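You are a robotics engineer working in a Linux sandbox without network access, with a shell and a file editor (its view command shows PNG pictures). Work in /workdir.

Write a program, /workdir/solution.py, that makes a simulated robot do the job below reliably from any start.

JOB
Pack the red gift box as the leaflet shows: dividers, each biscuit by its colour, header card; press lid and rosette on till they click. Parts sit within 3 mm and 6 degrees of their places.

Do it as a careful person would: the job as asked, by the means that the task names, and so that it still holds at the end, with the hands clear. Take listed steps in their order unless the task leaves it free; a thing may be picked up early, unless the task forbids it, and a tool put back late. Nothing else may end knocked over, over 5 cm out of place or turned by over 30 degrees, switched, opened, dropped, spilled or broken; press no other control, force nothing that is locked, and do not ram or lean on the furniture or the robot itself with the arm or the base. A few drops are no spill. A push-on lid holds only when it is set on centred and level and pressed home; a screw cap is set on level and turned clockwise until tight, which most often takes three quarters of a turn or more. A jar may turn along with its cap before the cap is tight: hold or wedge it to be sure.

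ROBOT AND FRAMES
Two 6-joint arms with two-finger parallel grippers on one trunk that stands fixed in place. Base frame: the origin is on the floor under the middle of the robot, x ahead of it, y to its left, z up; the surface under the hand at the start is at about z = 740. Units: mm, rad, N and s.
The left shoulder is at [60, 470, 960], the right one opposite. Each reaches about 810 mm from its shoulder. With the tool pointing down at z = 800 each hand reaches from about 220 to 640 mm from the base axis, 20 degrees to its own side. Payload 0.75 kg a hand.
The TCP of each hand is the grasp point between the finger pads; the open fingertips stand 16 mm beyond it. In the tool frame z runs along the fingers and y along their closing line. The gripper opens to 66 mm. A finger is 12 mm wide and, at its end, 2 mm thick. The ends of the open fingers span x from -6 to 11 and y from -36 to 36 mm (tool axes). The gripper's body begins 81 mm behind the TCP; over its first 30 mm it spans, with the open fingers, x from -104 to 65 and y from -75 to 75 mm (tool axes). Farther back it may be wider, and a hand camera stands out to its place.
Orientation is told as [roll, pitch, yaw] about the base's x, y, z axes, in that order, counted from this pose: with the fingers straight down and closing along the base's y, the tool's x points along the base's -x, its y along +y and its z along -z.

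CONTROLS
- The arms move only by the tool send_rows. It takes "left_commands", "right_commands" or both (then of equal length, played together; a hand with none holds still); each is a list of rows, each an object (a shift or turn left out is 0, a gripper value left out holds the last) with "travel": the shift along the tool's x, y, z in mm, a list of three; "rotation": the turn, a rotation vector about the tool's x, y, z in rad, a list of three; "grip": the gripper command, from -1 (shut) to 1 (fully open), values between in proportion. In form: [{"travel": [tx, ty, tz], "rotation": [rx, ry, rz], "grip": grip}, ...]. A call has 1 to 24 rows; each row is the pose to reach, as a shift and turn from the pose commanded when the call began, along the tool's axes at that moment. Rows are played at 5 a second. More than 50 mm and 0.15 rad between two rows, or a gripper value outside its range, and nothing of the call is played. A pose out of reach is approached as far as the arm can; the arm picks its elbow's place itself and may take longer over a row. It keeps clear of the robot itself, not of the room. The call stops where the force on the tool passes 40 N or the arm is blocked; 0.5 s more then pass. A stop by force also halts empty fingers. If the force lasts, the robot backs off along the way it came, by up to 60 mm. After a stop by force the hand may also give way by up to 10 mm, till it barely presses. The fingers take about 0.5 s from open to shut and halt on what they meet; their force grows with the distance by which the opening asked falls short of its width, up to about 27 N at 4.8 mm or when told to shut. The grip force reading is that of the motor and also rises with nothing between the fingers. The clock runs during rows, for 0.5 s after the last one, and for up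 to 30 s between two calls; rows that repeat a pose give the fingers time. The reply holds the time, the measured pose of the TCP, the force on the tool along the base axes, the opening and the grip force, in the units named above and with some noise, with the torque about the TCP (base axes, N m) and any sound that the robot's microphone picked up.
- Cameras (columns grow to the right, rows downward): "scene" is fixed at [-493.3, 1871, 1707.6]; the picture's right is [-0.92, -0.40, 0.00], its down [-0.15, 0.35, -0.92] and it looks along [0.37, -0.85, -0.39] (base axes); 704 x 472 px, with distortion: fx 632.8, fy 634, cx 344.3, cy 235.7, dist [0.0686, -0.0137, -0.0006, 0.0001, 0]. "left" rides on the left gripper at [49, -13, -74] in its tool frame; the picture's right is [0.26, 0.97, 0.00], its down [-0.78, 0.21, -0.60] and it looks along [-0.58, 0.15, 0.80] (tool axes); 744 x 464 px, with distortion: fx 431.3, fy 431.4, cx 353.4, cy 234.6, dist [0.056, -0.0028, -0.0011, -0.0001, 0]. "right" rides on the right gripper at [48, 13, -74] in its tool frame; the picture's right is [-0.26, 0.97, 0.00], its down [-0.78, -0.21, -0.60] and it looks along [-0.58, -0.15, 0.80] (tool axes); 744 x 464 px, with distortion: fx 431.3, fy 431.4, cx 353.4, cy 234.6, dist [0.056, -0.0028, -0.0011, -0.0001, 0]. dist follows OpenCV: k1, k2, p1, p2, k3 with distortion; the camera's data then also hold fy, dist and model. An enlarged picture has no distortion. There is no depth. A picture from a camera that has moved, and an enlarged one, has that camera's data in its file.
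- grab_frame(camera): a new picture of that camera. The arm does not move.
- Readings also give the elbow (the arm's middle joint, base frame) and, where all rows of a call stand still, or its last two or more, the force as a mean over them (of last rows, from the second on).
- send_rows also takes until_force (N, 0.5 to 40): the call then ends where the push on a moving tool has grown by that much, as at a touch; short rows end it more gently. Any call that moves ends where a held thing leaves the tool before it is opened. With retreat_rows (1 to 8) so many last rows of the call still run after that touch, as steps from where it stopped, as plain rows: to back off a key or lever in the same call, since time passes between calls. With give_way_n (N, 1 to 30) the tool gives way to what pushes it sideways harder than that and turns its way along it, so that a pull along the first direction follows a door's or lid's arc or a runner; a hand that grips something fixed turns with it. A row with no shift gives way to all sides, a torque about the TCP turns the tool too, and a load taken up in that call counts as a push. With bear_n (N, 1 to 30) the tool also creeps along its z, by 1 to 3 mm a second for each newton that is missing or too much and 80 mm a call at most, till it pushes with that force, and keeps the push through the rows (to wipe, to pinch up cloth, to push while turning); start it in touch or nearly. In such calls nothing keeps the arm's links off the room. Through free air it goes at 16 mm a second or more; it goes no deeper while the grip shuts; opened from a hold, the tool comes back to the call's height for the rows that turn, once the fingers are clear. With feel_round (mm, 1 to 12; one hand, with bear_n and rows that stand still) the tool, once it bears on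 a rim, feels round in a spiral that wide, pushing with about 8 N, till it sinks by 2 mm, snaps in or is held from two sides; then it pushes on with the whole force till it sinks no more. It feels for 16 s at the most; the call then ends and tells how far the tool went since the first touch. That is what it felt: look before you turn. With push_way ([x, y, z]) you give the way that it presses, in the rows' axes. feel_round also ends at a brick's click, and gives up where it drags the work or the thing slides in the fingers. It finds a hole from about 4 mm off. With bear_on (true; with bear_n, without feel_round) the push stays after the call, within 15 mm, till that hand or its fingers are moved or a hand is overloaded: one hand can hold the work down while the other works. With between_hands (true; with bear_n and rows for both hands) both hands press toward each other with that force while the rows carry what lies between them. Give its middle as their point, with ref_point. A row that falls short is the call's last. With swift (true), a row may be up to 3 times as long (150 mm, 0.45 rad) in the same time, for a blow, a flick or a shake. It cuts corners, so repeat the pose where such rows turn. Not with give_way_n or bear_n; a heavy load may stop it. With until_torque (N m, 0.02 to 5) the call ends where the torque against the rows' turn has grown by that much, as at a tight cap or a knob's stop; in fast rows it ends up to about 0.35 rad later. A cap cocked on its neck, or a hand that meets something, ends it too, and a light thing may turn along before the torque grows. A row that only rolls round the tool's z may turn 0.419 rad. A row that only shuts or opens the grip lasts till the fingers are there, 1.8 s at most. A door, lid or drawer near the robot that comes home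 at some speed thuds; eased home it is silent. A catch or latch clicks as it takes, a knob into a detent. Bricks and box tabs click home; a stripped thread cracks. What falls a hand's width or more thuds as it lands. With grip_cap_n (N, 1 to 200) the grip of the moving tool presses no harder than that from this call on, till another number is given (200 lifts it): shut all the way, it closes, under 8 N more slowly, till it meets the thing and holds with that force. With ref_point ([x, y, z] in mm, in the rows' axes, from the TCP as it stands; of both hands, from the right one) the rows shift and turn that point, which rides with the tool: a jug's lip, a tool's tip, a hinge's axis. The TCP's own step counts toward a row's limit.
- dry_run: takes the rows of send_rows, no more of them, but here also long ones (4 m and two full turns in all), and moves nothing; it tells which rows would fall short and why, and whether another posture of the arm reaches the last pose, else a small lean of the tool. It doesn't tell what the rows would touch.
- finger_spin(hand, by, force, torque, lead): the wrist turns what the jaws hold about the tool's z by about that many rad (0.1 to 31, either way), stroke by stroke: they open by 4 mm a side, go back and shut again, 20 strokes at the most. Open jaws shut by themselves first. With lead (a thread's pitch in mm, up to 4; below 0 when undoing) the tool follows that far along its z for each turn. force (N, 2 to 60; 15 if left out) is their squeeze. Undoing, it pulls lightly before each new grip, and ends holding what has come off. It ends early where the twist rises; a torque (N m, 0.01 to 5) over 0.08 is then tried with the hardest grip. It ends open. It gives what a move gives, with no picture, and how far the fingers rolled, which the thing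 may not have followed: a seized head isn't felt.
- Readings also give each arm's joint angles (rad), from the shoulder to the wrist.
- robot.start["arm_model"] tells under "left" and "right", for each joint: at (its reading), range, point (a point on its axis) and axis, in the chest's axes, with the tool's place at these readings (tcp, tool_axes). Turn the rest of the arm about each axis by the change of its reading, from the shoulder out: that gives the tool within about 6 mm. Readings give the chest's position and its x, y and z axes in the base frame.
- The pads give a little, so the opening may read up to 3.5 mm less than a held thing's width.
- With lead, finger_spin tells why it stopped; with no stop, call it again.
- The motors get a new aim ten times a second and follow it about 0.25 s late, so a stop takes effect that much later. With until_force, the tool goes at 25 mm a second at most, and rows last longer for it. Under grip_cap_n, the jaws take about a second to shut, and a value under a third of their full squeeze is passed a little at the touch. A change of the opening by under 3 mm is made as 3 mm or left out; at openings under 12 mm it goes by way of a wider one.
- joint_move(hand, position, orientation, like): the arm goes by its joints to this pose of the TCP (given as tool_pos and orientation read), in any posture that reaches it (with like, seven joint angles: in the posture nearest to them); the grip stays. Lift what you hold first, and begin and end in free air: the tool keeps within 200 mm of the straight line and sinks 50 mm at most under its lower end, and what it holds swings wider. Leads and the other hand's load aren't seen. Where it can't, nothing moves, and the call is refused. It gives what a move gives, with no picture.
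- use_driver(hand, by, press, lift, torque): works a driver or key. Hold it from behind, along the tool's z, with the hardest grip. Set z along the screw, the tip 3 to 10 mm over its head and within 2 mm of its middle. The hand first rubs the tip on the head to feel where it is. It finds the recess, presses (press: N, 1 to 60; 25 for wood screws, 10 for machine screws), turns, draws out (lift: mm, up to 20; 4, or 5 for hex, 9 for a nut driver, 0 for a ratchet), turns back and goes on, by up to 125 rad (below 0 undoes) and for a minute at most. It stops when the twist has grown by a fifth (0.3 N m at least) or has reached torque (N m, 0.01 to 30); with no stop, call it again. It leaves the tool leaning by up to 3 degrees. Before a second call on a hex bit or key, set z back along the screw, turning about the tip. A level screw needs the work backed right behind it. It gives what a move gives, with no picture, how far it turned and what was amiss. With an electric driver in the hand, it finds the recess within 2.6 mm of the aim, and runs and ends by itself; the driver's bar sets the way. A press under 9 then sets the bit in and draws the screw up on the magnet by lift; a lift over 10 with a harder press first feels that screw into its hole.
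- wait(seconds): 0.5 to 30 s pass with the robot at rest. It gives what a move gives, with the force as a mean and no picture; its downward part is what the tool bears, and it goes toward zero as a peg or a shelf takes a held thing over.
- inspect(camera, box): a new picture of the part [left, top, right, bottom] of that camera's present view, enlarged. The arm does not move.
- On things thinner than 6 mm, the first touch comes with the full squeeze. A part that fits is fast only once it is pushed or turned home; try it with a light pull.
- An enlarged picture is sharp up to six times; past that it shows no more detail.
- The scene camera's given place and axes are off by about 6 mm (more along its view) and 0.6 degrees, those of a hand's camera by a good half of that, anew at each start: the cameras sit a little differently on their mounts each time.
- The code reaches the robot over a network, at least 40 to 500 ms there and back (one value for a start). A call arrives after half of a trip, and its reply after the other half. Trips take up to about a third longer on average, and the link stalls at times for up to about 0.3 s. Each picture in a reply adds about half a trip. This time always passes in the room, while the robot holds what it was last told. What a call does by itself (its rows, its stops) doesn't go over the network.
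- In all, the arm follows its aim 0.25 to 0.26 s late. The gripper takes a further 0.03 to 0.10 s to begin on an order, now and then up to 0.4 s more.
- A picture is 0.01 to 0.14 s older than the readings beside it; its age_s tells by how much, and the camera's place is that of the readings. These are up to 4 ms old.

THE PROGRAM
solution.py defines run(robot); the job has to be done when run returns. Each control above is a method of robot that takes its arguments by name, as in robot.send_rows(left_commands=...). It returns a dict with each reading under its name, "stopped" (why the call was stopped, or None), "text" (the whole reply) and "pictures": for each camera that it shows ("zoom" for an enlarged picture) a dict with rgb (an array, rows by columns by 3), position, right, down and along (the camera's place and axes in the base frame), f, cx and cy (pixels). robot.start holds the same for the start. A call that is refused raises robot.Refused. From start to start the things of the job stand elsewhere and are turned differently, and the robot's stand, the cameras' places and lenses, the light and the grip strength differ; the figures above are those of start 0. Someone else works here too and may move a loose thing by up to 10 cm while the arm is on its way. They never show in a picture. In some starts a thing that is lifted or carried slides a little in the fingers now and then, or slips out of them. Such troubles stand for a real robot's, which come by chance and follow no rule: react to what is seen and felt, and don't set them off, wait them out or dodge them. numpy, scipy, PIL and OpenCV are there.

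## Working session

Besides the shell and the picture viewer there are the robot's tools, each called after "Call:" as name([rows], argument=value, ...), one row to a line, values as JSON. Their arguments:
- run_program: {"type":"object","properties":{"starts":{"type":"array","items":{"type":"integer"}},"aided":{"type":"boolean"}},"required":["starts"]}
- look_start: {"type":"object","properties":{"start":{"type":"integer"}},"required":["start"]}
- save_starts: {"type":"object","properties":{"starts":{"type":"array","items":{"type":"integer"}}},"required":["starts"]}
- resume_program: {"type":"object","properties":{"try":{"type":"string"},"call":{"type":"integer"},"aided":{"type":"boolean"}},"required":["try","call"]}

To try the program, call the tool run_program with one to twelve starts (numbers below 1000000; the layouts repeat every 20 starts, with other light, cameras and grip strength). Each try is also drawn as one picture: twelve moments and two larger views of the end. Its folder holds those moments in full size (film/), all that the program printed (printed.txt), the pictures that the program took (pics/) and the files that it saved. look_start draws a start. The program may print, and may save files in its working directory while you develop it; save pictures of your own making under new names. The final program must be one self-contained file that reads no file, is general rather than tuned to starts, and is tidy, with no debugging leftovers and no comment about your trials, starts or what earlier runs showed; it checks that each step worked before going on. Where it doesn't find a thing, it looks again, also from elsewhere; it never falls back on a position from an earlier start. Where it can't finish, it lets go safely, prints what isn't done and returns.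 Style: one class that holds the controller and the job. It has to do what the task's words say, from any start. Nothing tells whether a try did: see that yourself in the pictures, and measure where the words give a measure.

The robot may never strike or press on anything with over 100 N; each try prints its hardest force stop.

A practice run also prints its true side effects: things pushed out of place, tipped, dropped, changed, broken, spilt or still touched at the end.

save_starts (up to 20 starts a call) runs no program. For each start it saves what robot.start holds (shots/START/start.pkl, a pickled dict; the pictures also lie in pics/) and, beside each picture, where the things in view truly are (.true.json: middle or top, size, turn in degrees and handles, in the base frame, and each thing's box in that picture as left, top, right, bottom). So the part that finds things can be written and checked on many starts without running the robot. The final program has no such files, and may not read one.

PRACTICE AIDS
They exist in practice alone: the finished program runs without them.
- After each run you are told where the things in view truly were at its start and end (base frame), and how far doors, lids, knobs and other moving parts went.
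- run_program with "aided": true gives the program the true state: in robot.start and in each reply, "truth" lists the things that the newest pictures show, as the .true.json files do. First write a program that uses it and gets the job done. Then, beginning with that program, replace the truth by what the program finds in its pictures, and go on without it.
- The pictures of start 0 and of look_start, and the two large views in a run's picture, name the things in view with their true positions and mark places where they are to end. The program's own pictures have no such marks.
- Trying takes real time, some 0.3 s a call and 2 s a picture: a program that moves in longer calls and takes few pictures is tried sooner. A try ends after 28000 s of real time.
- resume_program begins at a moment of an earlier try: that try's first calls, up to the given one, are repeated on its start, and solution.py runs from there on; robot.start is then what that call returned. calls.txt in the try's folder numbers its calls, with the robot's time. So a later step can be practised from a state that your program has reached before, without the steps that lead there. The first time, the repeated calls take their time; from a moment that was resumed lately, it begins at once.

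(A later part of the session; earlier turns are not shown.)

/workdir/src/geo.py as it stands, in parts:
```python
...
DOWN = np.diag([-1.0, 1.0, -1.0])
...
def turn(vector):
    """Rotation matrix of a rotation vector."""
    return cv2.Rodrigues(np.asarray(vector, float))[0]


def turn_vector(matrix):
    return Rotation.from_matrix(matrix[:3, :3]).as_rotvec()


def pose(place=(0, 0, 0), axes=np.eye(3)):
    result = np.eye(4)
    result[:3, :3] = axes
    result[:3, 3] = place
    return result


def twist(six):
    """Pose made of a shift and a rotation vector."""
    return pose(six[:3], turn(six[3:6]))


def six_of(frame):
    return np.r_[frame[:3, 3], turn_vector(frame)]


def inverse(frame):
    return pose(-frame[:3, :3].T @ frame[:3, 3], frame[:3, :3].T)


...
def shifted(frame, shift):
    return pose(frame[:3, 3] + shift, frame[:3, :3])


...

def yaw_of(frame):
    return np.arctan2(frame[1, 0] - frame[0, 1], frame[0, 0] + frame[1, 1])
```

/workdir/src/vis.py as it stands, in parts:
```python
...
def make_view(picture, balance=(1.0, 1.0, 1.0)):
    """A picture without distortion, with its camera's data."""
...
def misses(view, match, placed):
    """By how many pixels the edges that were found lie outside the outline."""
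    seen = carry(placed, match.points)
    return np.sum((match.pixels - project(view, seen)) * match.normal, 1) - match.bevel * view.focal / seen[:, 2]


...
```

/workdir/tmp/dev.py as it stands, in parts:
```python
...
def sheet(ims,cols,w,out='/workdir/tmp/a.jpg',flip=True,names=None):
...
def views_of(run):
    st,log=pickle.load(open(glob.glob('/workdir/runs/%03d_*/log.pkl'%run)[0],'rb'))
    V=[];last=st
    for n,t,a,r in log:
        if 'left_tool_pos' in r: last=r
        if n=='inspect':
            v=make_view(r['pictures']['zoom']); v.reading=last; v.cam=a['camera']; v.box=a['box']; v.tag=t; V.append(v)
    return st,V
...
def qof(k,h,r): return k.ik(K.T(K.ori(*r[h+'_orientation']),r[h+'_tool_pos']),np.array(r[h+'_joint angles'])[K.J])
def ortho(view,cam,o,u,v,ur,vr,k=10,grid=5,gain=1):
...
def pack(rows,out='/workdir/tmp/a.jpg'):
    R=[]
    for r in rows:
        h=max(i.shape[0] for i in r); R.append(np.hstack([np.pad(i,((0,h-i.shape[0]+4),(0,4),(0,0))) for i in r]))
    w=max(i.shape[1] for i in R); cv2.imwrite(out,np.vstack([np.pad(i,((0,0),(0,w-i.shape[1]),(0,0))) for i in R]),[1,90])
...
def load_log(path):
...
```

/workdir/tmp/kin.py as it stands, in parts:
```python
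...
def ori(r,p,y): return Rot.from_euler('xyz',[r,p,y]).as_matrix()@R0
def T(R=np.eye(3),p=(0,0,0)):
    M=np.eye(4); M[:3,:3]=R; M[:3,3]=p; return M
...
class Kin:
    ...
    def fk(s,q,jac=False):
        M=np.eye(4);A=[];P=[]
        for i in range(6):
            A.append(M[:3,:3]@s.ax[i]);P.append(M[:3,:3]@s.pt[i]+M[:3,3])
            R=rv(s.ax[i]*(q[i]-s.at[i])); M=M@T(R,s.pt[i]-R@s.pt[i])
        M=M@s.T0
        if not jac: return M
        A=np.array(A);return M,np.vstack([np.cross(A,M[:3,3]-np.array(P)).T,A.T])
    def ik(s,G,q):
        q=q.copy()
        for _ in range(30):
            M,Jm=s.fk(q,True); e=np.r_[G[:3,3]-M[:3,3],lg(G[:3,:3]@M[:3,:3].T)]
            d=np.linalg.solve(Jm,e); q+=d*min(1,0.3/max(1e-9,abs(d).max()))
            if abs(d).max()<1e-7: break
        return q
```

```bash
cd /workdir && cat > tmp/t2.py <<'E'
exec(open('tmp/dev.py').read())
from scipy.optimize import least_squares
D=pickle.load(open('tmp/cal.pkl','rb'))
st=pickle.load(open('shots/3/start.pkl','rb')); print({k:v for k,v in st['pictures']['right'].items() if k!='rgb'})
def sag(k,q):
    T_,Jm=k.fk(q,True); A=Jm[3:].T
    # torque about each joint from point masses
    com=T_[:3,:3]@[-10,0,-120]
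    g=(Jm[:3]+np.cross(Jm[3:].T,com).T)[2]
    return g
for mode in ('none','z','xyz','xyz+sag','xyz+play','xyz+gain','xyz+size'):
  print(mode)
  for s,h,k,M,B,O,x0 in D:
    L=[]
    for q,v,m,e,F in O:
        c=k.fk(q+x0[:6])@M@twist(x0[6:12]); c=B@inverse(B@twist([x0[12],x0[13],x0[15],0,0,x0[14]]))@c
        w=(abs(e)<.8)/np.sqrt(1+np.bincount(m.group)[m.group]/4)/.15
        f=lambda d:misses(v,m,inverse(c@twist(d))@B)*w
        e0=f(np.zeros(6)); sc=np.array([1,1,1,.002,.002,.002]); Jv=np.column_stack([(f(d*sc*1e-3)-e0)/1e-3 for d in np.eye(6)])/sc
        mm=Record(**vars(m)); ds=[]
        for a in range(3):
            mm.points=m.points.copy(); mm.points[:,a]+=np.sign(m.points[:,a]-[0,0,18][a])*.01*(m.points[:,2]>18 if a==2 else 1)
            ds.append((misses(v,mm,inverse(c)@B)*w-e0)/.01)
        S=np.eye(len(e0))+Jv@np.diag(np.array([.2]*3+[.0008]*3)**2)@Jv.T
        U,sv,_=np.linalg.svd(np.c_[Jv*sc,np.array(ds).T],full_matrices=False)
        Wm=np.linalg.solve(np.linalg.cholesky(U.T@S@U),U.T)
        if 'size' not in mode:
            U=np.linalg.svd(Jv*sc,full_matrices=False)[0]; Wm=np.linalg.solve(np.linalg.cholesky(U.T@S@U),U.T)
        L.append((q,c,Wm@e0,Wm@Jv,Wm@np.array(ds).T,sag(k,q)))
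    pr=np.r_[[.04]*6,.4,.4,.4,.003,.003,.003,[10,10,10 ] if 'xyz' in mode else [.001,.001,10 if mode=='z' else .001],[.02]*6]
    def res(x):
        x=x*pr;o=[]
        for q,c,e0,Jv,ds,g in L:
            qq=q+x[:6]
            if 'sag' in mode: qq=qq+x[15:]*g/[300,300,300,80,80,80]
            if 'play' in mode: qq=qq+x[15:]*np.tanh(g/4)
            if 'gain' in mode: qq=qq+x[15:]*(q-[.9,.3,1.3,0,1.5,.9])
            o.append(e0+Jv@six_of(inverse(c)@shifted(k.fk(qq)@M@twist(x[6:12]),x[12:15]))+(ds@x[15:18]*50 if 'size' in mode else 0))
        return np.r_[np.concatenate(o),x/pr]
    r=least_squares(res,np.zeros(21)); x=r.x*pr
    print(s,h,'chi2 %.0f/%d'%(2*r.cost,len(r.fun)-21),'dq',x[:6]*57.3,x[12:15],x[6:12]*[1,1,1,57,57,57],x[15:]*(50 if 'size' in mode else 57.3) if '+' in mode else '')
E
time python tmp/t2.py
```

```text
{'position': array([ 278.4, -123.6, 1069.5]), 'right': array([ 0.25,  0.97, -0.01]), 'down': array([ 0.78, -0.2 ,  0.59]), 'along': array([ 0.57, -0.16, -0.81]), 'f': 431.3, 'cx': 353.4, 'cy': 234.6, 'fy': 431.4, 'dist': array([ 0.06, -0.  , -0.  , -0.  ,  0.  ]), 'model': 'radial', 'age_s': 0.044}
none
2 right chi2 703/96 dq [-0.06  0.05 -0.27  0.13 -0.2  -0.06] [ 0. -0. -0.] [-0.53 -0.43 -0.06 -0.26  0.15  0.22] 
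2 left chi2 728/96 dq [-0.22 -0.09  0.05  0.3  -0.2  -0.08] [ 0.  0. -0.] [-0.01 -0.31  0.36 -0.28 -0.09 -0.06] 
4 right chi2 829/96 dq [ 0.82  0.1  -0.1  -1.13 -1.36  1.55] [-0. -0. -0.] [-0.8  -0.23 -1.01 -0.32  0.25  0.35] 
4 left chi2 1426/96 dq [-1.07  0.79 -1.56  1.74  2.64  0.32] [ 0.  0. -0.] [ 0.99 -1.24  0.14 -0.43 -0.01 -0.23] 
7 right chi2 1224/96 dq [-0.78 -0.56  0.92  2.97 -2.12  0.96] [-0. -0. -0.] [-0.1  -1.15 -2.15 -0.52  0.18  0.18] 
7 left chi2 1177/96 dq [-0.53  1.05 -1.68 -0.33  2.67 -2.16] [ 0. -0. -0.] [ 0.85 -0.18  1.28 -0.22  0.04 -0.14] 
z
2 right chi2 701/96 dq [-0.07  0.   -0.27  0.13 -0.17 -0.06] [ 0.   -0.   -0.61] [-0.51 -0.3  -0.17 -0.25  0.14  0.21] 
2 left chi2 700/96 dq [-0.23 -0.24  0.02  0.31 -0.08 -0.1 ] [ 0.    0.   -2.25] [-0.04  0.26 -0.17 -0.26 -0.08 -0.05] 
4 right chi2 820/96 dq [ 0.81  0.01 -0.12 -1.13 -1.29  1.55] [-0.   -0.   -1.36] [-0.75  0.12 -1.32 -0.29  0.24  0.34] 
4 left chi2 1403/96 dq [-1.07  0.63 -1.61  1.75  2.79  0.3 ] [ 0.   -0.   -2.44] [ 0.97 -0.62 -0.31 -0.38 -0.   -0.22] 
7 right chi2 1209/96 dq [-0.78 -0.68  0.91  2.96 -2.03  0.97] [-0.   -0.   -1.76] [-0.04 -0.74 -2.44 -0.5   0.17  0.16] 
7 left chi2 1177/96 dq [-0.53  1.03 -1.69 -0.33  2.69 -2.16] [ 0.   -0.   -0.39] [ 0.85 -0.09  1.21 -0.21  0.04 -0.14] 
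xyz
2 right chi2 587/96 dq [ 0.51 -0.15  0.01  0.08 -0.22  0.63] [ 5.66 -2.52 -0.47] [ 0.2  -0.64 -0.48 -0.33  0.18  0.09] 
2 left chi2 647/96 dq [ 0.15 -0.33  0.17  0.29 -0.11  0.32] [ 3.25  1.84 -2.1 ] [-0.37  0.08 -0.27 -0.28 -0.12 -0.01] 
4 right chi2 769/96 dq [ 0.82  0.31 -0.53 -1.14 -1.24  1.56] [-1.37 -1.66 -0.56] [-0.68  0.14 -0.76 -0.27  0.24  0.32] 
4 left chi2 592/96 dq [ 0.46 -0.4  -0.32  1.67  2.62  2.12] [16.5   5.32 -5.67] [-0.84 -0.19 -1.24 -0.33 -0.15  0.07] 
7 right chi2 575/96 dq [-1.12  0.3  -0.36  2.97 -2.01  0.63] [-7.36 -2.21  1.85] [-0.14 -0.56 -0.24 -0.31  0.13  0.14] 
7 left chi2 661/96 dq [ 0.39 -0.03 -0.36 -0.36  2.59 -1.08] [11.25  2.14 -3.69] [-0.1  -0.2  -0.15 -0.26 -0.06 -0.01] 
xyz+sag
2 right chi2 562/96 dq [ 0.52 -0.01 -0.42  0.09 -0.22  0.64] [ 5.97 -2.21 -0.68] [ 0.17 -0.37 -0.92 -0.32  0.17  0.1 ] [ 0.    0.09 -0.54  0.18  0.34  1.52]
2 left chi2 612/96 dq [ 0.17 -0.76  0.06  0.3  -0.13  0.32] [ 3.94  1.33 -3.46] [-0.28  0.44 -0.93 -0.26 -0.11 -0.03] [ 0.   -0.16 -0.31  0.22  0.01  1.19]
4 right chi2 687/96 dq [ 0.84 -0.81  0.07 -1.14 -1.22  1.59] [ 0.36  0.11 -2.92] [-0.7   0.61 -1.85 -0.26  0.23  0.32] [-0.   -0.42  0.12  0.09  0.28  1.31]
4 left chi2 534/96 dq [ 0.43  0.03 -0.12  1.69  2.54  1.99] [15.32  6.49 -4.75] [-0.68  0.2  -1.3  -0.25 -0.16  0.03] [ 0.    0.05  0.53  0.45 -0.04  2.53]
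7 right chi2 502/96 dq [-1.13  0.02  0.9   2.97 -1.97  0.64] [-7.91 -2.54  1.25] [-0.14  0.04 -0.86 -0.23  0.12  0.12] [ 0.   -0.25  1.49  0.41  0.02  1.33]
7 left chi2 637/96 dq [ 0.39  0.09 -0.68 -0.36  2.53 -1.11] [11.14  2.37 -3.7 ] [-0.    0.03 -0.38 -0.23 -0.06 -0.03] [-0.    0.03 -0.31  0.24  0.01  1.55]
xyz+play
2 right chi2 560/96 dq [ 0.55 -0.13  0.07  0.06  0.91  0.69] [ 6.12 -2.52 -0.62] [ 0.21 -0.4  -0.81 -0.32  0.18  0.1 ] [-0.    0.03 -0.02  0.05  1.22  0.1 ]
2 left chi2 622/96 dq [ 0.16 -0.25  0.14  0.29 -0.12  0.3 ] [ 3.18  1.94 -2.44] [-0.31  0.33 -0.54 -0.24 -0.12 -0.03] [-0.    0.06 -0.04  0.07  0.03  0.11]
4 right chi2 746/96 dq [ 0.79  0.28 -0.4  -1.15 -1.26  1.53] [-1.58 -1.35 -0.47] [-0.72  0.32 -1.03 -0.27  0.24  0.34] [ 0.   -0.07  0.1   0.05  0.05  0.13]
4 left chi2 547/96 dq [ 0.46 -0.28 -0.25  1.68  1.81  2.03] [16.31  5.63 -5.35] [-0.68  0.01 -1.2  -0.28 -0.16  0.03] [ 0.    0.07  0.06  0.05 -0.71  0.19]
7 right chi2 533/96 dq [-1.12  0.36 -0.39  2.96 -2.25  0.65] [-7.75 -2.58  2.19] [-0.11 -0.27 -0.55 -0.26  0.13  0.13] [ 0.   -0.09  0.1   0.1  -0.19  0.11]
7 left chi2 647/96 dq [ 0.38  0.01 -0.29 -0.36  1.56 -1.12] [11.09  2.28 -3.29] [-0.02 -0.19 -0.07 -0.25 -0.06 -0.03] [-0.   -0.    0.07  0.02 -0.98  0.09]
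xyz+gain
2 right chi2 540/96 dq [ 0.46 -0.54  0.43  0.09 -0.27  0.53] [ 6.33 -1.   -2.96] [ 0.19 -0.45 -0.82 -0.32  0.18  0.1 ] [ 0.16 -0.24 -0.34  0.05 -0.17 -0.07]
2 left chi2 623/96 dq [ 0.19 -0.76  0.51  0.28 -0.04  0.32] [ 4.33  0.96 -4.01] [-0.33  0.28 -0.36 -0.27 -0.13 -0.03] [ 0.17  0.18 -0.02  0.04  0.02 -0.03]
4 right chi2 717/96 dq [ 0.86 -0.37  0.02 -1.15 -1.18  1.58] [ 0.6   0.14 -3.46] [-0.64  0.48 -1.44 -0.25  0.24  0.32] [ 0.12  0.43 -0.02  0.01  0.02 -0.03]
4 left chi2 523/96 dq [ 0.45 -0.66 -0.3   1.66  2.81  1.93] [16.55  5.37 -7.49] [-0.73  0.22 -0.95 -0.29 -0.17  0.03] [ 0.25  0.17  0.12  0.14  0.1  -0.11]
7 right chi2 526/96 dq [-1.13  0.31 -0.62  2.97 -1.87  0.56] [-8.11 -2.69  1.27] [-0.13 -0.24 -0.16 -0.26  0.13  0.13] [ 0.07  0.26  0.21  0.18  0.04 -0.08]
7 left chi2 625/96 dq [ 0.39 -0.21 -0.13 -0.37  2.47 -1.22] [11.69  1.72 -4.94] [ 0.03  0.02 -0.49 -0.24 -0.07 -0.04] [-0.08 -0.1  -0.2  -0.01 -0.13 -0.09]
xyz+size
2 right chi2 780/144 dq [ 0.49 -0.1  -0.    0.06 -0.25  0.63] [ 5.3  -2.55  0.06] [ 0.25 -0.7  -0.51 -0.3   0.17  0.08] [ 0.18  0.13 -0.19  0.    0.    0.  ]
2 left chi2 597/144 dq [ 0.1  -0.21  0.08  0.21 -0.12  0.3 ] [ 2.27  1.65 -1.62] [-0.33 -0.03  0.64 -0.26 -0.13 -0.03] [-0.02 -0.35 -0.31  0.    0.    0.  ]
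4 right chi2 937/144 dq [ 0.77  0.31 -0.54 -1.16 -1.25  1.53] [-1.96 -1.45 -0.61] [-0.64  0.17 -0.86 -0.24  0.22  0.31] [ 0.17  0.1  -0.24  0.    0.    0.  ]
4 left chi2 706/144 dq [ 0.22 -0.25 -0.4   1.6   2.64  1.88] [14.49  3.21 -5.23] [-0.71  0.15 -0.47 -0.31 -0.14  0.05] [-0.25 -0.77 -0.13  0.    0.    0.  ]
7 right chi2 752/144 dq [-1.15  0.28 -0.36  2.95 -1.99  0.61] [-7.63 -1.88  1.46] [-0.14 -0.56  0.32 -0.31  0.13  0.13] [-0.14 -0.3  -0.15  0.    0.    0.  ]
7 left chi2 714/144 dq [ 0.33  0.1  -0.39 -0.42  2.56 -1.12] [10.57  1.6  -2.66] [-0.11 -0.13  0.04 -0.22 -0.06 -0.01] [ 0.18 -0.06 -0.43  0.    0.    0.  ]
real	0m28.271s
user	0m28.374s
sys	0m0.084s
```

```bash
cd /workdir
cat > tmp/t.py <<'E'
exec(open('tmp/dev.py').read())
st,V=views_of(6)
ims=[np.clip(V[i].rgb,0,255).astype(np.uint8)[:,:,::-1] for i in (22,23,24,25,26,27,28,29,30)]
sheet(ims,3,660)
print(len(V),[(i,v.box) for i,v in enumerate(V) if i>20])
E
python tmp/t.py
```

```text
31 [(21, [260, 0, 500, 150]), (22, [0, 0, 744, 464]), (23, [0, 0, 744, 464]), (24, [0, 0, 744, 464]), (25, [0, 0, 744, 464]), (26, [260, 60, 500, 210]), (27, [0, 0, 744, 464]), (28, [0, 0, 744, 464]), (29, [0, 0, 744, 464]), (30, [0, 0, 744, 464])]
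```

View /workdir/tmp/a.jpg

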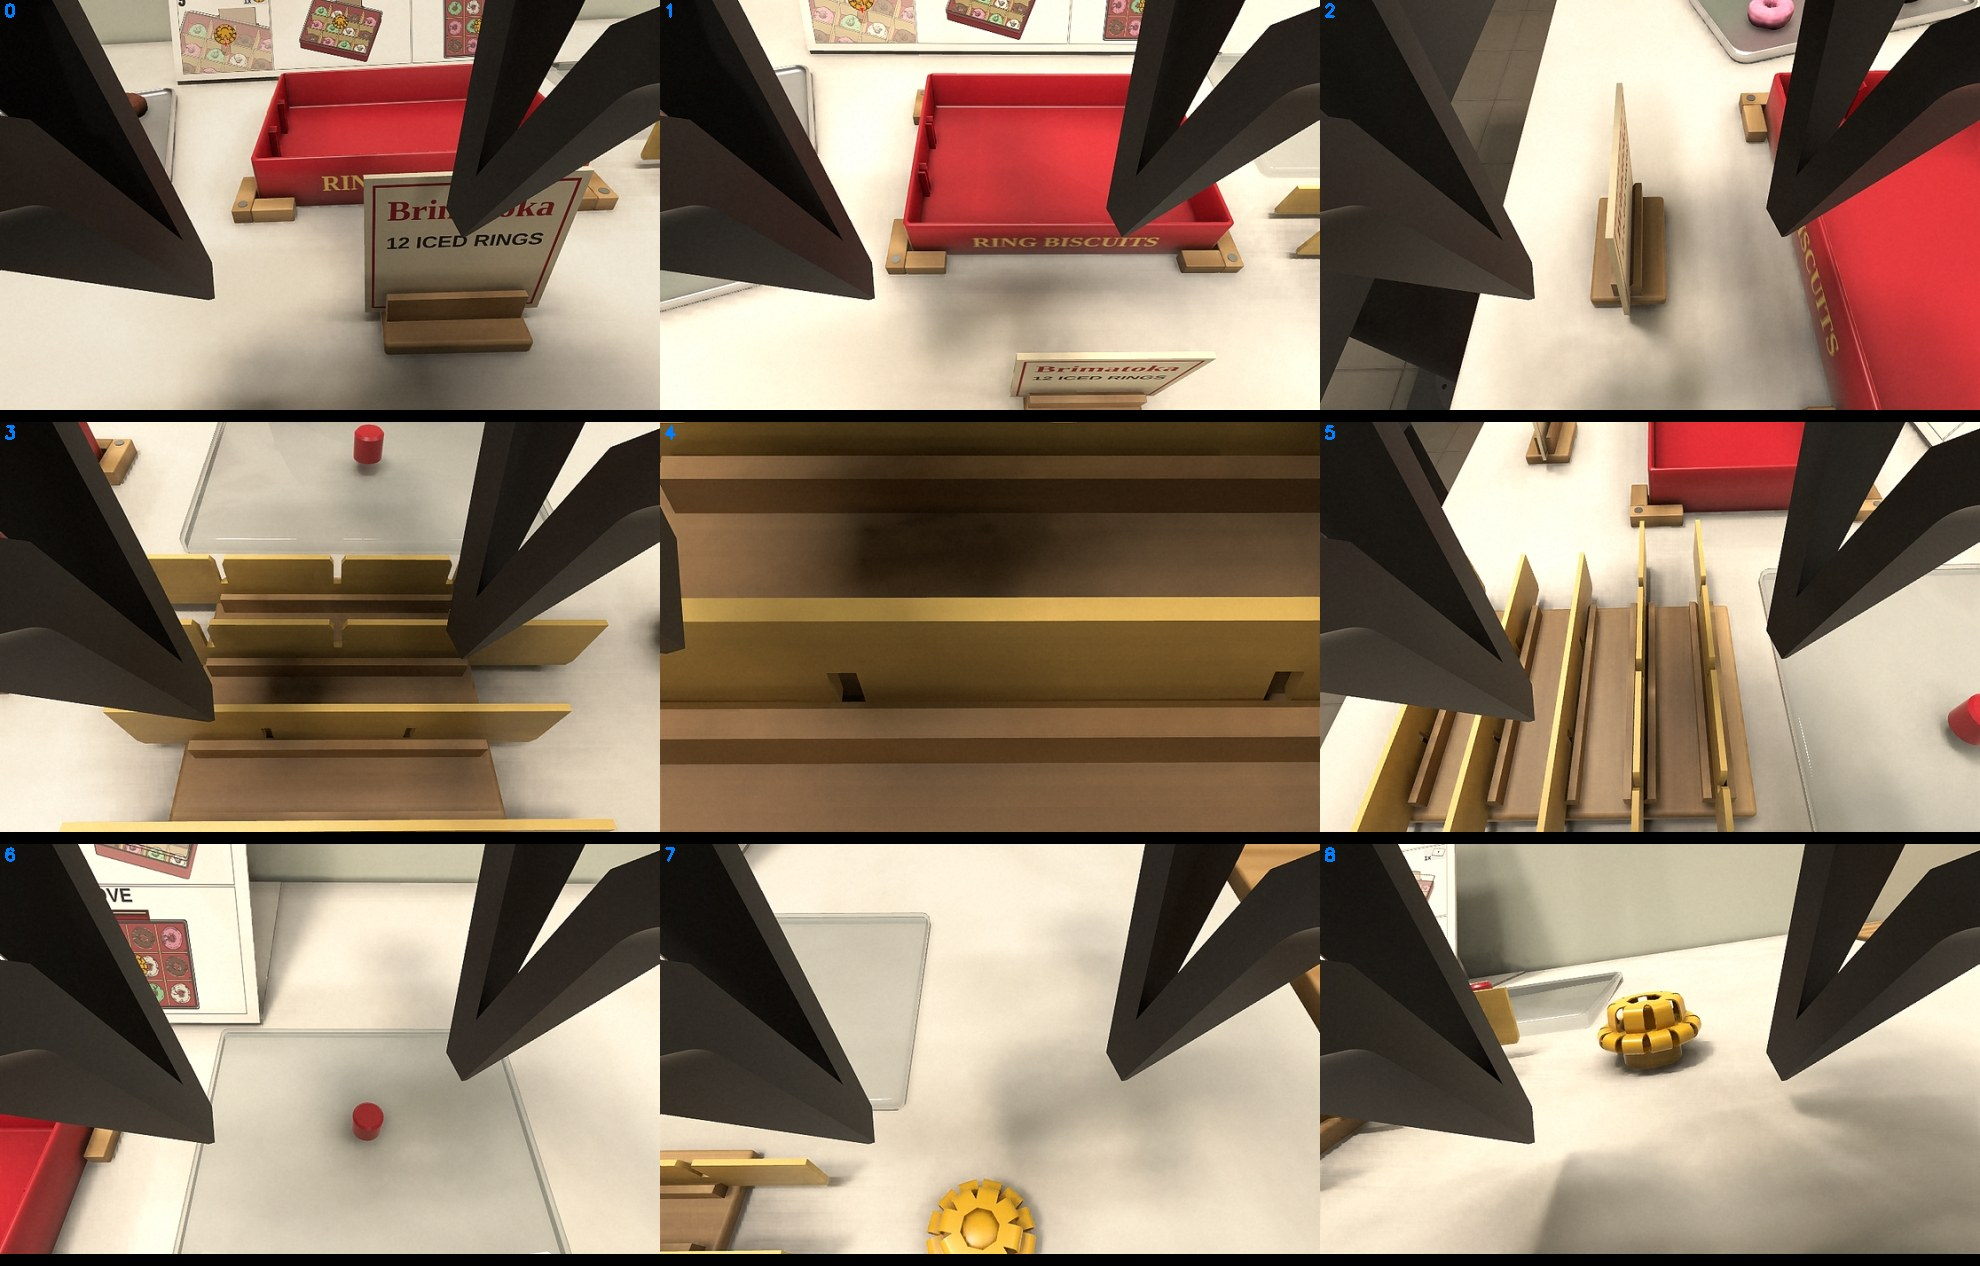

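```bash
cd /workdir && cat > tmp/t.py <<'E'
exec(open('tmp/dev.py').read())
rows=[]
for s in (2,):
  st,V=load_log(f'runs/007_start{s}')
  W=[v for v in V if v.tag=='side']
  r=[]
  for v in W:
    T=K.T(K.ori(*v.reading['right_orientation']),v.reading['right_tool_pos']); c=inverse(T)@v.read; print(c[:3,3])
    if v.cam=='left':
        u=X if abs(c[1,3])>abs(c[0,3]) else Y
        r.append(ortho(v,c,(0,0,0),u,-Z,(-120,120),(-25,220),k=4,grid=10,gain=2.2))
  rows.append(r)
pack(rows)
E
python tmp/t.py
```

```text
[109.22 407.35  23.34]
[ 156.19 -716.85 -278.8 ]
[-404.99  112.95   24.  ]
[ 718.49  152.61 -283.29]
```

View /workdir/tmp/a.jpg

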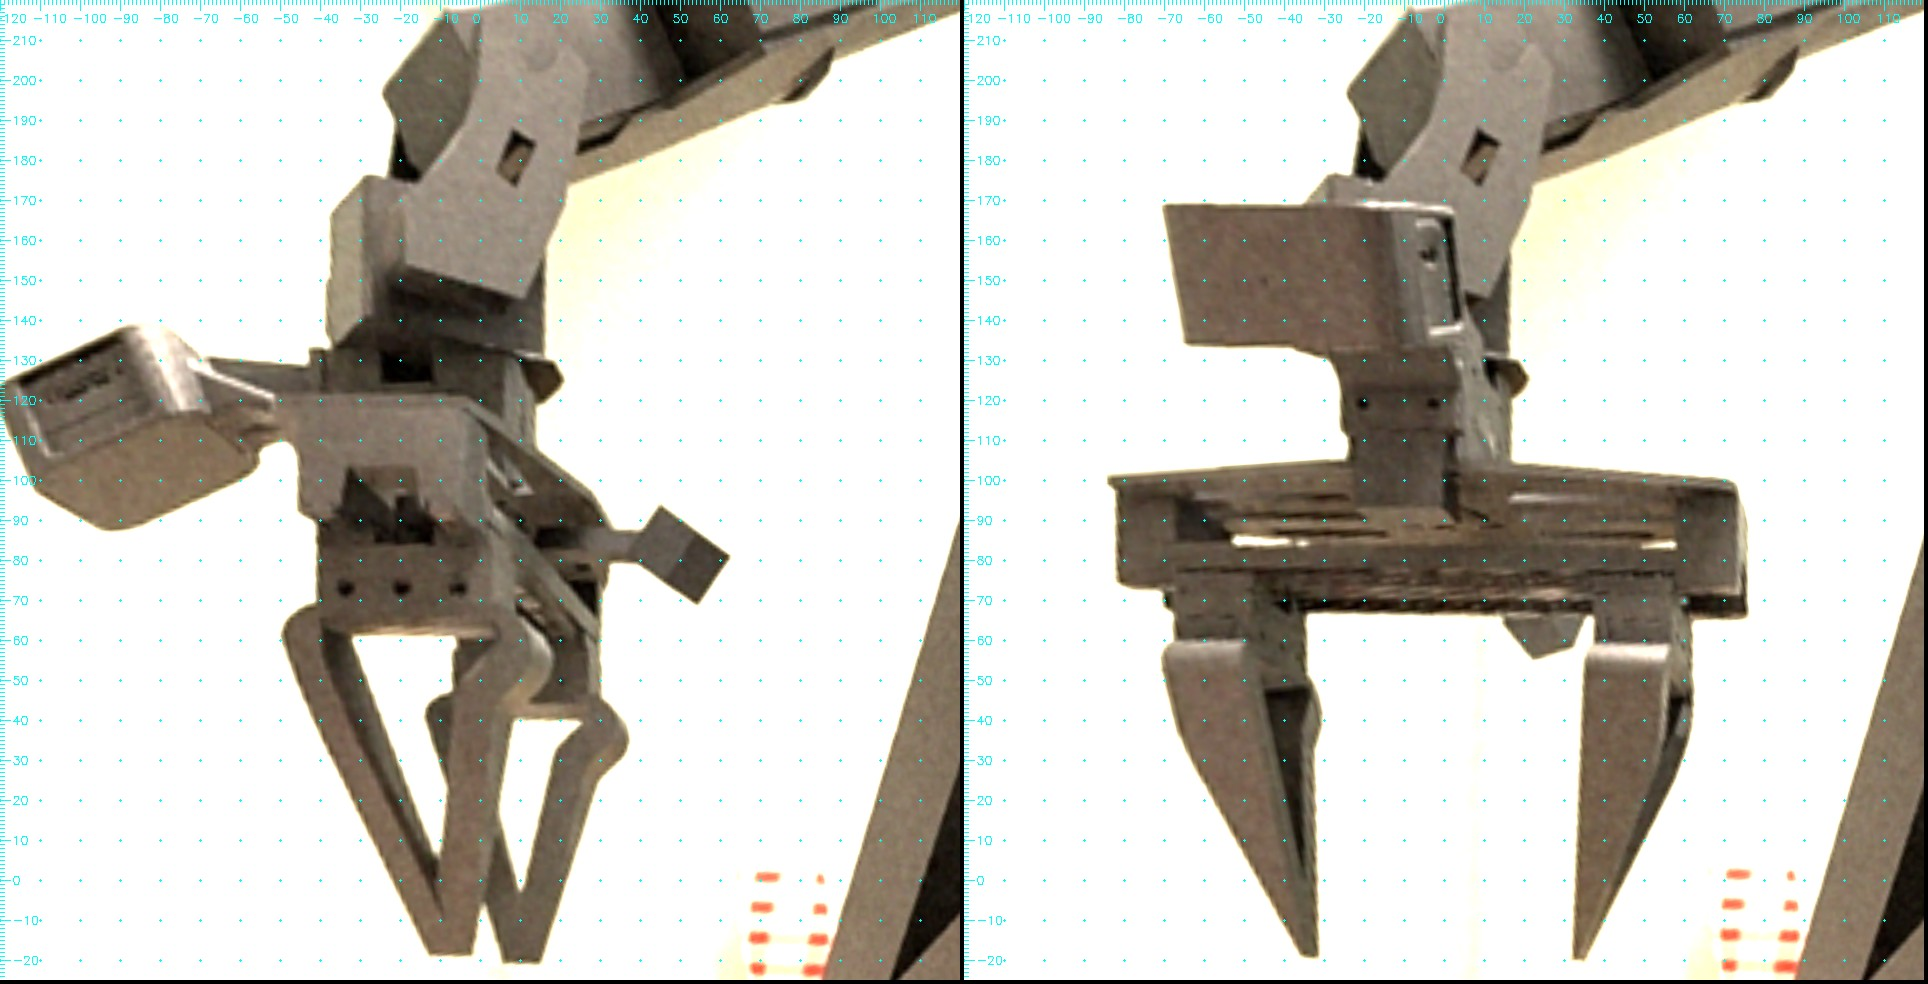

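```bash
cd /workdir
cat > tmp/t.py <<'E'
exec(open('tmp/dev.py').read())
np.set_printoptions(precision=1)
for s in (2,4,7):
  st,log=pickle.load(open(f'runs/007_start{s}/log.pkl','rb'))
  if s==2:
    with np.printoptions(precision=4): 
        for k,v in st['arm_model']['right'].items(): print(k,np.array(v).tolist())
  for h in ('right','left'):
    k=K.Kin(st,h); qp=qof(k,h,st); R=[]
    for i,(n,t,a,r) in enumerate(log):
        if n=='joint_move' and a['hand']==h:
            q0=qof(k,h,r); r2=log[i+1][3]; q=qof(k,h,r2); c=k.ik(K.T(K.ori(*a['orientation']),a['position']),q)
            T_,Jm=k.fk(q,True); com=T_[:3,:3]@[-10,0,-120]
            g=(Jm[:3]+np.cross(Jm[3:].T,com).T)[2]
            R.append((c-q,q-qp,g,q-q0)); qp=q
    E,Dq,G,C=map(np.array,zip(*R))
    print(s,h)
    for j in range(6):
        m=abs(Dq[:,j])>.03
        A=np.c_[np.ones(len(E)),np.sign(Dq[:,j]),G[:,j]/100][m]
        x=np.linalg.lstsq(A,E[m,j]*1e3,rcond=None)[0]
        print('  j',j,x,'rms %.1f'%np.std(A@x-E[m,j]*1e3),'creep %.1f'%(np.mean(C[m,j]*np.sign(Dq[m,j]))*1e3),m.sum())
    if s==2 and h=='right': print(np.c_[E*1e3,Dq*1e3,G[:,1:3]].round())
E
python tmp/t.py
```

```text
at [0.99571, 0.76027, 0.0, 0.60319, -0.00017, 1.79507, 0.99397]
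range [[-3.05433, 3.05433], [-1.81514, 1.22173], [0.0, 0.0], [0.03491, 3.10669], [-3.05433, 3.05433], [-1.8326, 2.19911], [-3.05433, 3.05433]]
point [[60.0, -470.0, -48.1], [60.0, -470.0, 0.0], [60.0, -470.0, 0.0], [195.9, -260.3, 176.4], [302.4, -96.1, 217.6], [355.6, -14.0, 238.1], [354.6, -15.4, 133.4]]
axis [[0.0, 0.0, 1.0], [-0.8391, 0.5439, 0.0], [0.0, 0.0, 0.0], [-0.8391, 0.5439, 0.0], [0.5322, 0.8212, 0.2059], [-0.8391, 0.5439, -0.0002], [-0.009, -0.0142, -0.9999]]
slides [False, False, False, False, False, False, False]
tcp [353.9, -16.8, 38.4]
tool_axes [[-1.0, -0.0008, 0.0082], [-0.0009, 0.9999, -0.0142], [-0.0082, -0.0142, -0.9999]]
2 right
  j 0 [0.1 1.6 0. ] rms 1.0 creep 0.8 18
  j 1 [ 8.3 19.1  6.4] rms 2.3 creep 1.6 17
  j 2 [13.9  7.8  6.9] rms 3.3 creep 2.6 18
  j 3 [-0.5  1.7  3.5] rms 3.0 creep 2.5 17
  j 4 [0.1 4.9 5.1] rms 2.9 creep 1.2 19
  j 5 [  0.8   1.7 -51.1] rms 3.5 creep 1.3 20
[[   -1.   -47.     3.    -3.    -8.    -2.  -124.  -146.   761.   -50.  -901. -2082.  -523.  -301.]
 [    1.    -6.   -18.    -3.     7.     2.   225.   164.  -441.  -341.   529.   471.  -561.  -308.]
 [   -2.   -47.     4.     4.    -8.     8.  -210.  -157.   395.   672.  -451.  1101.  -531.  -307.]
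 [    2.   -30.     3.    -6.    -6.     4.   194.    -3.   155.  -513.  -341.   757.  -520.  -298.]
 [   -3.    -4.   -21.     6.     9.    -1.  -335.    81.  -567.   450.   925. -1783.  -546.  -307.]
 [   -1.   -40.     5.    -2.    -8.     4.   -85.  -314.   919.   374.  -903.  -675.  -443.  -274.]
 [    4.    -5.   -17.    -5.     4.     9.   217.   288.  -468.  -227.    82.  1982.  -539.  -306.]
 [    2.   -39.    -3.    -4.     8.    -5.   298.  -208.   267.  -944.   163.  -729.  -476.  -288.]
 [   -2.    -7.   -14.     1.     1.     1.  -197.   220.  -362.   391.    66.  -534.  -542.  -306.]
 [    1.   -12.    -7.    -4.    -3.     2.   276.   175.  -281.  -281.   276.  1670.  -568.  -301.]
 [   -1.   -41.     4.    -1.    -8.     1.  -276.  -519.   865.   619.  -746.  -828.  -446.  -289.]
 [   -3.    -7.   -14.     1.     0.    -6.   -45.   213.  -454.  -226.   461.  -836.  -516.  -307.]
 [    3.   -13.    -0.    -5.    -4.     7.   212.     1.    23.  -190.   -59.  1416.  -515.  -306.]
 [   -2.    -7.   -14.     3.     5.    -2.  -245.   124.  -451.   498.   482.  -307.  -552.  -317.]
 [   -0.   -43.    -5.     4.    -3.     2.    -1.   -64.   211.    74.  -294.   499.  -540.  -318.]
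 [    0.   -42.    -1.     4.    -4.    -6.   283.  -153.   371.  -565.  -289.   126.  -491.  -304.]
 [   -0.   -32.     1.    -3.     5.     3.  -978.  -331.   462.   262.   234. -1043.  -359.  -261.]
 [    2.   -28.     4.     2.     4.     1.    49.  -327.    77.    -5.   245.    53.  -293.  -293.]
 [    1.    -3.   -12.     3.    -7.     1.   410.   535.  -256.    -1.  -277.   409.  -411.  -255.]
 [   -1.    -8.    -9.     2.    -0.    -4.     2.     4.    -3.    -0.    -7. -1564.  -410.  -253.]]
2 left
  j 0 [-0.1  2.4  0. ] rms 1.4 creep 0.8 18
  j 1 [-9.9 17.8  2.7] rms 2.4 creep 0.9 17
  j 2 [-6.2  8.9 -0. ] rms 3.0 creep 2.2 15
  j 3 [ 0.6  5.2 -1.5] rms 5.5 creep 1.7 17
  j 4 [-0.1  4.8  2.8] rms 3.3 creep 1.6 18
  j 5 [ -0.5   5.5 104.4] rms 4.1 creep 1.3 19
4 right
  j 0 [-0.4  2.5  0. ] rms 1.2 creep 1.1 15
  j 1 [10.1 19.5  7. ] rms 2.0 creep 1.8 17
  j 2 [5.9 6.  3.8] rms 2.1 creep 2.5 19
  j 3 [0.6 2.9 8.5] rms 3.1 creep 1.7 16
  j 4 [ 0.1  3.9 15. ] rms 2.6 creep 2.2 18
  j 5 [-1.   3.4  0.3] rms 3.7 creep 1.3 20
4 left
  j 0 [-0.5  3.1  0. ] rms 1.4 creep 0.8 18
  j 1 [ 7.3 20.7  6.3] rms 2.6 creep 1.1 15
  j 2 [6.  5.4 4.2] rms 3.1 creep 2.7 16
  j 3 [ 1.   3.6 12.2] rms 3.9 creep 2.0 18
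  j 4 [ 4.1  2.5 20.8] rms 4.4 creep 2.0 18
  j 5 [-0.5  4.2 10.9] rms 4.6 creep 1.6 19
7 right
  j 0 [0.2 2.7 0. ] rms 1.0 creep 0.4 19
  j 1 [ 9.7 19.   6.5] rms 2.6 creep 1.5 18
  j 2 [8.3 5.9 5. ] rms 3.3 creep 1.9 19
  j 3 [0.3 3.1 6.2] rms 3.0 creep 1.6 17
  j 4 [-0.1  3.8 -1.1] rms 3.8 creep 1.4 19
  j 5 [-0.2  5.4 22.1] rms 3.0 creep 0.8 20
7 left
  j 0 [0.2 2.5 0. ] rms 1.0 creep 0.8 18
  j 1 [ 4.2 20.1  5.7] rms 3.5 creep 1.5 15
  j 2 [-2.5  6.3  1.5] rms 1.7 creep 2.3 15
  j 3 [-0.7  1.8  8.3] rms 3.0 creep 2.1 18
  j 4 [ 0.2  2.9 -3. ] rms 2.3 creep 1.4 17
  j 5 [  1.1   2.5 -17.7] rms 3.1 creep 1.1 18
```

```bash
cd /workdir && cat > src/arm.py <<'E'


# ---------------------------------------------------------------- the arms

JOINTS = [0, 1, 3, 4, 5, 6]
WRIST_REACH = 599.0
FRICTION = np.array([0.003, 0.0195, 0.0075, 0.003, 0.004, 0.004])
SAG = np.array([-4.8e-5, -2.0e-5])


def about(axis, angle):
    return turn(np.multiply(axis, angle))


def read_pose(reply, name):
    axes = Rotation.from_euler("xyz", reply[name + "_orientation"]).as_matrix() @ DOWN
    return pose(reply[name + "_tool_pos"], axes)


def make_arm(start, name, first):
    """An arm's links and its state; its calibration begins at this index of the belief."""
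    model = start["arm_model"][name]
    _, shoulder, _, elbow, _, wrist, _ = np.array(model["point"])
    chest = pose(start["chest position"], Rotation.from_matrix(np.transpose(start["chest axes"])).as_matrix())
    upper = about(Z, -model["at"][0]) @ (elbow - shoulder)
    return Record(name=name, side=np.sign(shoulder[1]), base=chest @ pose(shoulder), upper=np.linalg.norm(upper),
                  fore=np.linalg.norm(wrist - elbow), hand=np.linalg.norm(model["tcp"] - wrist),
                  bend=np.arctan2(upper[0], upper[2]) - model["at"][1], limits=np.array(model["range"])[JOINTS],
                  offsets=slice(first, first + 6), shift=slice(first + 6, first + 9),
                  mounting=slice(first + 9, first + 15), flex=slice(first + 15, first + 21),
                  mount=inverse(read_pose(start, name)) @ make_view(start["pictures"][name]).read,
                  lead=np.array([FRICTION, -FRICTION]), aim=None, joints=None, gap=None, held=None,
                  balance=np.ones(3))


def forward(arm, joints):
    """The tool's pose as it is read at these joint angles."""
    upper, fore = joints[1] + arm.bend, joints[1] + joints[2]
    waist = about(Z, joints[0])
    axes = waist @ about(Y, fore) @ about(Z, joints[3]) @ about(Y, joints[4]) @ about(Z, joints[5])
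    wrist = waist @ (arm.upper * np.array([np.sin(upper), 0, np.cos(upper)])
                     + arm.fore * np.array([np.sin(fore), 0, np.cos(fore)]))
    return arm.base @ pose(wrist + arm.hand * axes[:, 2], axes)


def backward(arm, tool, reach=WRIST_REACH):
    """The joint angles at which this pose is read, or None beyond the reach."""
    local = inverse(arm.base) @ tool
    wrist = local[:3, 3] - arm.hand * local[:3, 2]
    span = np.linalg.norm(wrist)
    if not 150 < span <= reach:
        return None
    waist, polar = np.arctan2(wrist[1], wrist[0]), np.arccos(wrist[2] / span)
    upper = polar - np.arccos(min(1.0, (arm.upper ** 2 + span ** 2 - arm.fore ** 2) / (2 * arm.upper * span)))
    fore = polar + np.arccos(min(1.0, (arm.fore ** 2 + span ** 2 - arm.upper ** 2) / (2 * arm.fore * span)))
    rest = (about(Z, waist) @ about(Y, fore)).T @ local[:3, :3]
    return np.array([waist, upper - arm.bend, fore - upper + arm.bend, np.arctan2(rest[1, 2], rest[0, 2]),
                     np.arccos(np.clip(rest[2, 2], -1, 1)), np.arctan2(rest[2, 1], -rest[2, 0])])


def jacobian(arm, joints):
    """Shift and turn of the tool, in base axes, for each joint."""
    tool = forward(arm, joints)
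    return np.column_stack([difference(forward(arm, joints + step), tool) / 1e-5 for step in 1e-5 * np.eye(6)])


def sag(arm, joints):
    """How far the command stands from a joint that rests in the middle of its friction."""
    tool = forward(arm, joints)
    radius = np.linalg.norm((tool[:3, 3] - 120 * tool[:3, 2] - arm.base[:3, 3])[:2])
    levers = np.array([radius, radius - arm.upper * np.sin(joints[1] + arm.bend)])
    return np.r_[0, SAG * levers, 0, 0, 0]
E
python - <<'E'
s=open('/workdir/src/geo.py').read()
s=s.replace('''def yaw_of(frame):''','''def difference(frame, other):
    """Shift and turn, in base axes, that take the other pose to this one."""
    return np.r_[frame[:3, 3] - other[:3, 3], turn_vector(frame[:3, :3] @ other[:3, :3].T)]


def yaw_of(frame):''')
open('/workdir/src/geo.py','w').write(s)
E
cat > tmp/exp1.py <<'E'

import pickle
class T:
    def __init__(s,robot):
        s.robot=robot; s.arms={n:make_arm(robot.start,n,21*i) for i,n in enumerate(('left','right'))}; s.take(robot.start); s.log=[]
    def take(s,r):
        for a in s.arms.values(): a.joints=backward(a,read_pose(r,a.name),700)
        s.last=r
    def sync(s,a,q):
        a.aim=forward(a,q+sag(a,q))
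        s.take(s.robot.joint_move(hand=a.name,position=a.aim[:3,3].tolist(),orientation=Rotation.from_matrix(a.aim[:3,:3]@DOWN).as_euler('xyz').tolist()))
    def play(s,a,C):
        rows=[]
        for c in C:
            d=inverse(a.aim)@forward(a,c); rows.append(dict(travel=d[:3,3].tolist(),rotation=turn_vector(d).tolist()))
        r=s.robot.send_rows(**{a.name+'_commands':rows}); a.aim=forward(a,C[-1]); s.take(r)
        if r['stopped']: print(r['text'])
def run(robot):
    t=T(robot); rng=np.random.default_rng(0); a=t.arms['right']
    for P in ([440,-80,850],[330,-300,860]):
      q0=backward(a,pose(P,about(Z,1.57)@DOWN)); t.sync(a,q0)
      for hold in (2,4):
        for i in range(30):
            q=a.joints.copy(); d=np.sign(q0-q+rng.normal(size=6)*.01)*rng.choice([0,.001,.002,.004,.008,.02],6)
            g=q+d; c=g+sag(a,g); lead=np.sign(d)*FRICTION
            t.play(a,[c+lead]*hold+[c]); q1=a.joints.copy()
            q2=q1
            if i%5==0: t.take(robot.wait(seconds=3)); q2=a.joints.copy()
            t.log.append((P,hold,q,d,q1,q2,t.last['right_ft_force'],t.last['right_ft_torque'],c,t.last['right_joint angles']))
    pickle.dump(t.log,open('log.pkl','wb'))
E
cat src/geo.py src/vis.py src/arm.py tmp/exp1.py > solution.py && python - <<'E'
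exec(open('/workdir/solution.py').read())
for s in (0,3,7):
  st=pickle.load(open(f'/workdir/shots/{s}/start.pkl','rb'))
  for h in ('left','right'):
    a=make_arm(st,h,0); q=np.array(st['arm_model'][h]['at'])[JOINTS]
    print(np.round(difference(forward(a,q),read_pose(st,h)),4),np.round(backward(a,read_pose(st,h))-q,4),a.upper,a.fore,a.hand,a.bend)
E
```

```text
[-3.55993e+01  3.45583e+02  1.06092e+01 -9.40000e-03  1.10000e-03
  1.90000e-03] [-0.9643  0.135  -0.1347 -0.0014 -0.001  -0.9622] 305.8643817118953 299.9644312247704 199.8141386388861 0.06082562964142396
[ 0.0026 -0.032   0.0834  0.0013  0.0005 -0.0002] [ 0.0006  0.0006 -0.0006 -0.0012  0.0007  0.0004] 305.84572908575984 300.03196496373516 199.71492182608688 0.19597627759229674
[-1.397429e+02  5.671973e+02  4.872920e+01 -2.090000e-02  3.000000e-04
  1.600000e-03] [-1.8592e+00  8.0070e-01 -8.0020e-01 -2.1000e-03 -1.4000e-03 -1.8575e+00] 305.89903563103957 299.99151654671834 199.71935309328435 -0.6059828904462429
[ 0.1105 -0.115  -0.1263 -0.001   0.001  -0.0004] [ 0.0004 -0.001   0.0009 -0.0001 -0.0014  0.0001] 305.8690732977102 300.096351194079 199.8177419550126 0.19579329828766345
[-6.438510e+01  4.619907e+02  1.682480e+01 -1.440000e-02  1.400000e-03
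  4.200000e-03] [-1.4207e+00  2.8280e-01 -2.8190e-01  9.0000e-04 -2.1000e-03 -1.4166e+00] 305.82754944576203 300.07843974534387 199.81203667447062 -0.0873231108246105
[-0.2432 -0.0262  0.2431 -0.0011  0.0003  0.0013] [-0.0005 -0.0002  0.0012  0.0004 -0.002   0.0008] 305.830296079378 299.99296658421844 199.81814231946007 0.1960955055613129
```

Call:
run_program(starts=[1,7], aided=true)

```text
start 1: the program ran to its end; ended at 263 s after 146 calls; force stops 0; side effects: none; picture: runs/008_start1/film.png
truly, at the start (base frame, mm): long divider middle [364.0, -350.0, 762.0], turned -90.0 degrees; long divider middle [396.0, -350.0, 762.0], turned -90.0 degrees; short divider middle [268.0, -350.0, 762.0], turned -90.0 degrees; short divider middle [300.0, -350.0, 762.0], turned -90.0 degrees; short divider middle [332.0, -350.0, 762.0], turned -90.0 degrees; iced biscuit middle [412.0, 250.0, 752.0], turned -120.0 degrees; iced biscuit middle [390.0, 104.0, 752.0], turned -25.0 degrees; iced biscuit middle [368.0, 166.0, 752.0], turned -8.0 degrees; iced biscuit middle [326.0, 295.0, 752.0], turned 54.0 degrees; iced biscuit middle [433.0, 189.0, 752.0], turned 45.0 degrees; iced biscuit middle [391.0, 313.0, 752.0], turned -178.0 degrees; iced biscuit middle [348.0, 229.0, 752.0], turned -27.0 degrees; iced biscuit middle [494.0, 208.0, 752.0], turned -73.0 degrees; iced biscuit middle [476.0, 270.0, 752.0], turned 146.0 degrees; iced biscuit middle [451.0, 121.0, 752.0], turned -94.0 degrees; iced biscuit middle [516.0, 142.0, 752.0], turned -102.0 degrees
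truly, at the end (base frame, mm): long divider middle [364.0, -350.0, 762.0], turned -90.0 degrees; long divider middle [396.0, -350.0, 762.0], turned -90.0 degrees; short divider middle [268.0, -350.0, 762.0], turned -90.0 degrees; short divider middle [300.0, -350.0, 762.0], turned -90.0 degrees; short divider middle [332.0, -350.0, 762.0], turned -90.0 degrees; iced biscuit middle [412.0, 250.0, 752.0], turned -120.0 degrees; iced biscuit middle [390.0, 104.0, 752.0], turned -25.0 degrees; iced biscuit middle [368.0, 166.0, 752.0], turned -8.0 degrees; iced biscuit middle [326.0, 295.0, 752.0], turned 54.0 degrees; iced biscuit middle [433.0, 189.0, 752.0], turned 45.0 degrees; iced biscuit middle [391.0, 313.0, 752.0], turned -178.0 degrees; iced biscuit middle [348.0, 229.0, 752.0], turned -27.0 degrees; iced biscuit middle [494.0, 208.0, 752.0], turned -73.0 degrees; iced biscuit middle [476.0, 270.0, 752.0], turned 146.0 degrees; iced biscuit middle [451.0, 121.0, 752.0], turned -94.0 degrees; iced biscuit middle [516.0, 142.0, 752.0], turned -102.0 degrees

start 7: the program ran to its end; ended at 273 s after 146 calls; force stops 0; side effects: none; picture: runs/008_start7/film.png
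truly, at the start (base frame, mm): long divider middle [414.0, -250.0, 762.0], turned -90.0 degrees; long divider middle [446.0, -250.0, 762.0], turned -90.0 degrees; short divider middle [318.0, -250.0, 762.0], turned -90.0 degrees; short divider middle [350.0, -250.0, 762.0], turned -90.0 degrees; short divider middle [382.0, -250.0, 762.0], turned -90.0 degrees; iced biscuit middle [501.0, 345.0, 752.0], turned -136.0 degrees; iced biscuit middle [440.0, 210.0, 752.0], turned -41.0 degrees; iced biscuit middle [436.0, 276.0, 752.0], turned -24.0 degrees; iced biscuit middle [431.0, 412.0, 752.0], turned 38.0 degrees; iced biscuit middle [506.0, 280.0, 752.0], turned 29.0 degrees; iced biscuit middle [498.0, 411.0, 752.0], turned 166.0 degrees; iced biscuit middle [435.0, 342.0, 752.0], turned -43.0 degrees; iced biscuit middle [569.0, 281.0, 752.0], turned -89.0 degrees; iced biscuit middle [569.0, 346.0, 752.0], turned 130.0 degrees; iced biscuit middle [504.0, 210.0, 752.0], turned -110.0 degrees; iced biscuit middle [572.0, 213.0, 752.0], turned -118.0 degrees
truly, at the end (base frame, mm): long divider middle [414.0, -250.0, 762.0], turned -90.0 degrees; long divider middle [446.0, -250.0, 762.0], turned -90.0 degrees; short divider middle [318.0, -250.0, 762.0], turned -90.0 degrees; short divider middle [350.0, -250.0, 762.0], turned -90.0 degrees; short divider middle [382.0, -250.0, 762.0], turned -90.0 degrees; iced biscuit middle [501.0, 345.0, 752.0], turned -136.0 degrees; iced biscuit middle [440.0, 210.0, 752.0], turned -41.0 degrees; iced biscuit middle [436.0, 276.0, 752.0], turned -24.0 degrees; iced biscuit middle [431.0, 412.0, 752.0], turned 38.0 degrees; iced biscuit middle [506.0, 280.0, 752.0], turned 29.0 degrees; iced biscuit middle [498.0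, 411.0, 752.0], turned 166.0 degrees; iced biscuit middle [435.0, 342.0, 752.0], turned -43.0 degrees; iced biscuit middle [569.0, 281.0, 752.0], turned -89.0 degrees; iced biscuit middle [569.0, 346.0, 752.0], turned 130.0 degrees; iced biscuit middle [504.0, 210.0, 752.0], turned -110.0 degrees; iced biscuit middle [572.0, 213.0, 752.0], turned -118.0 degrees
```

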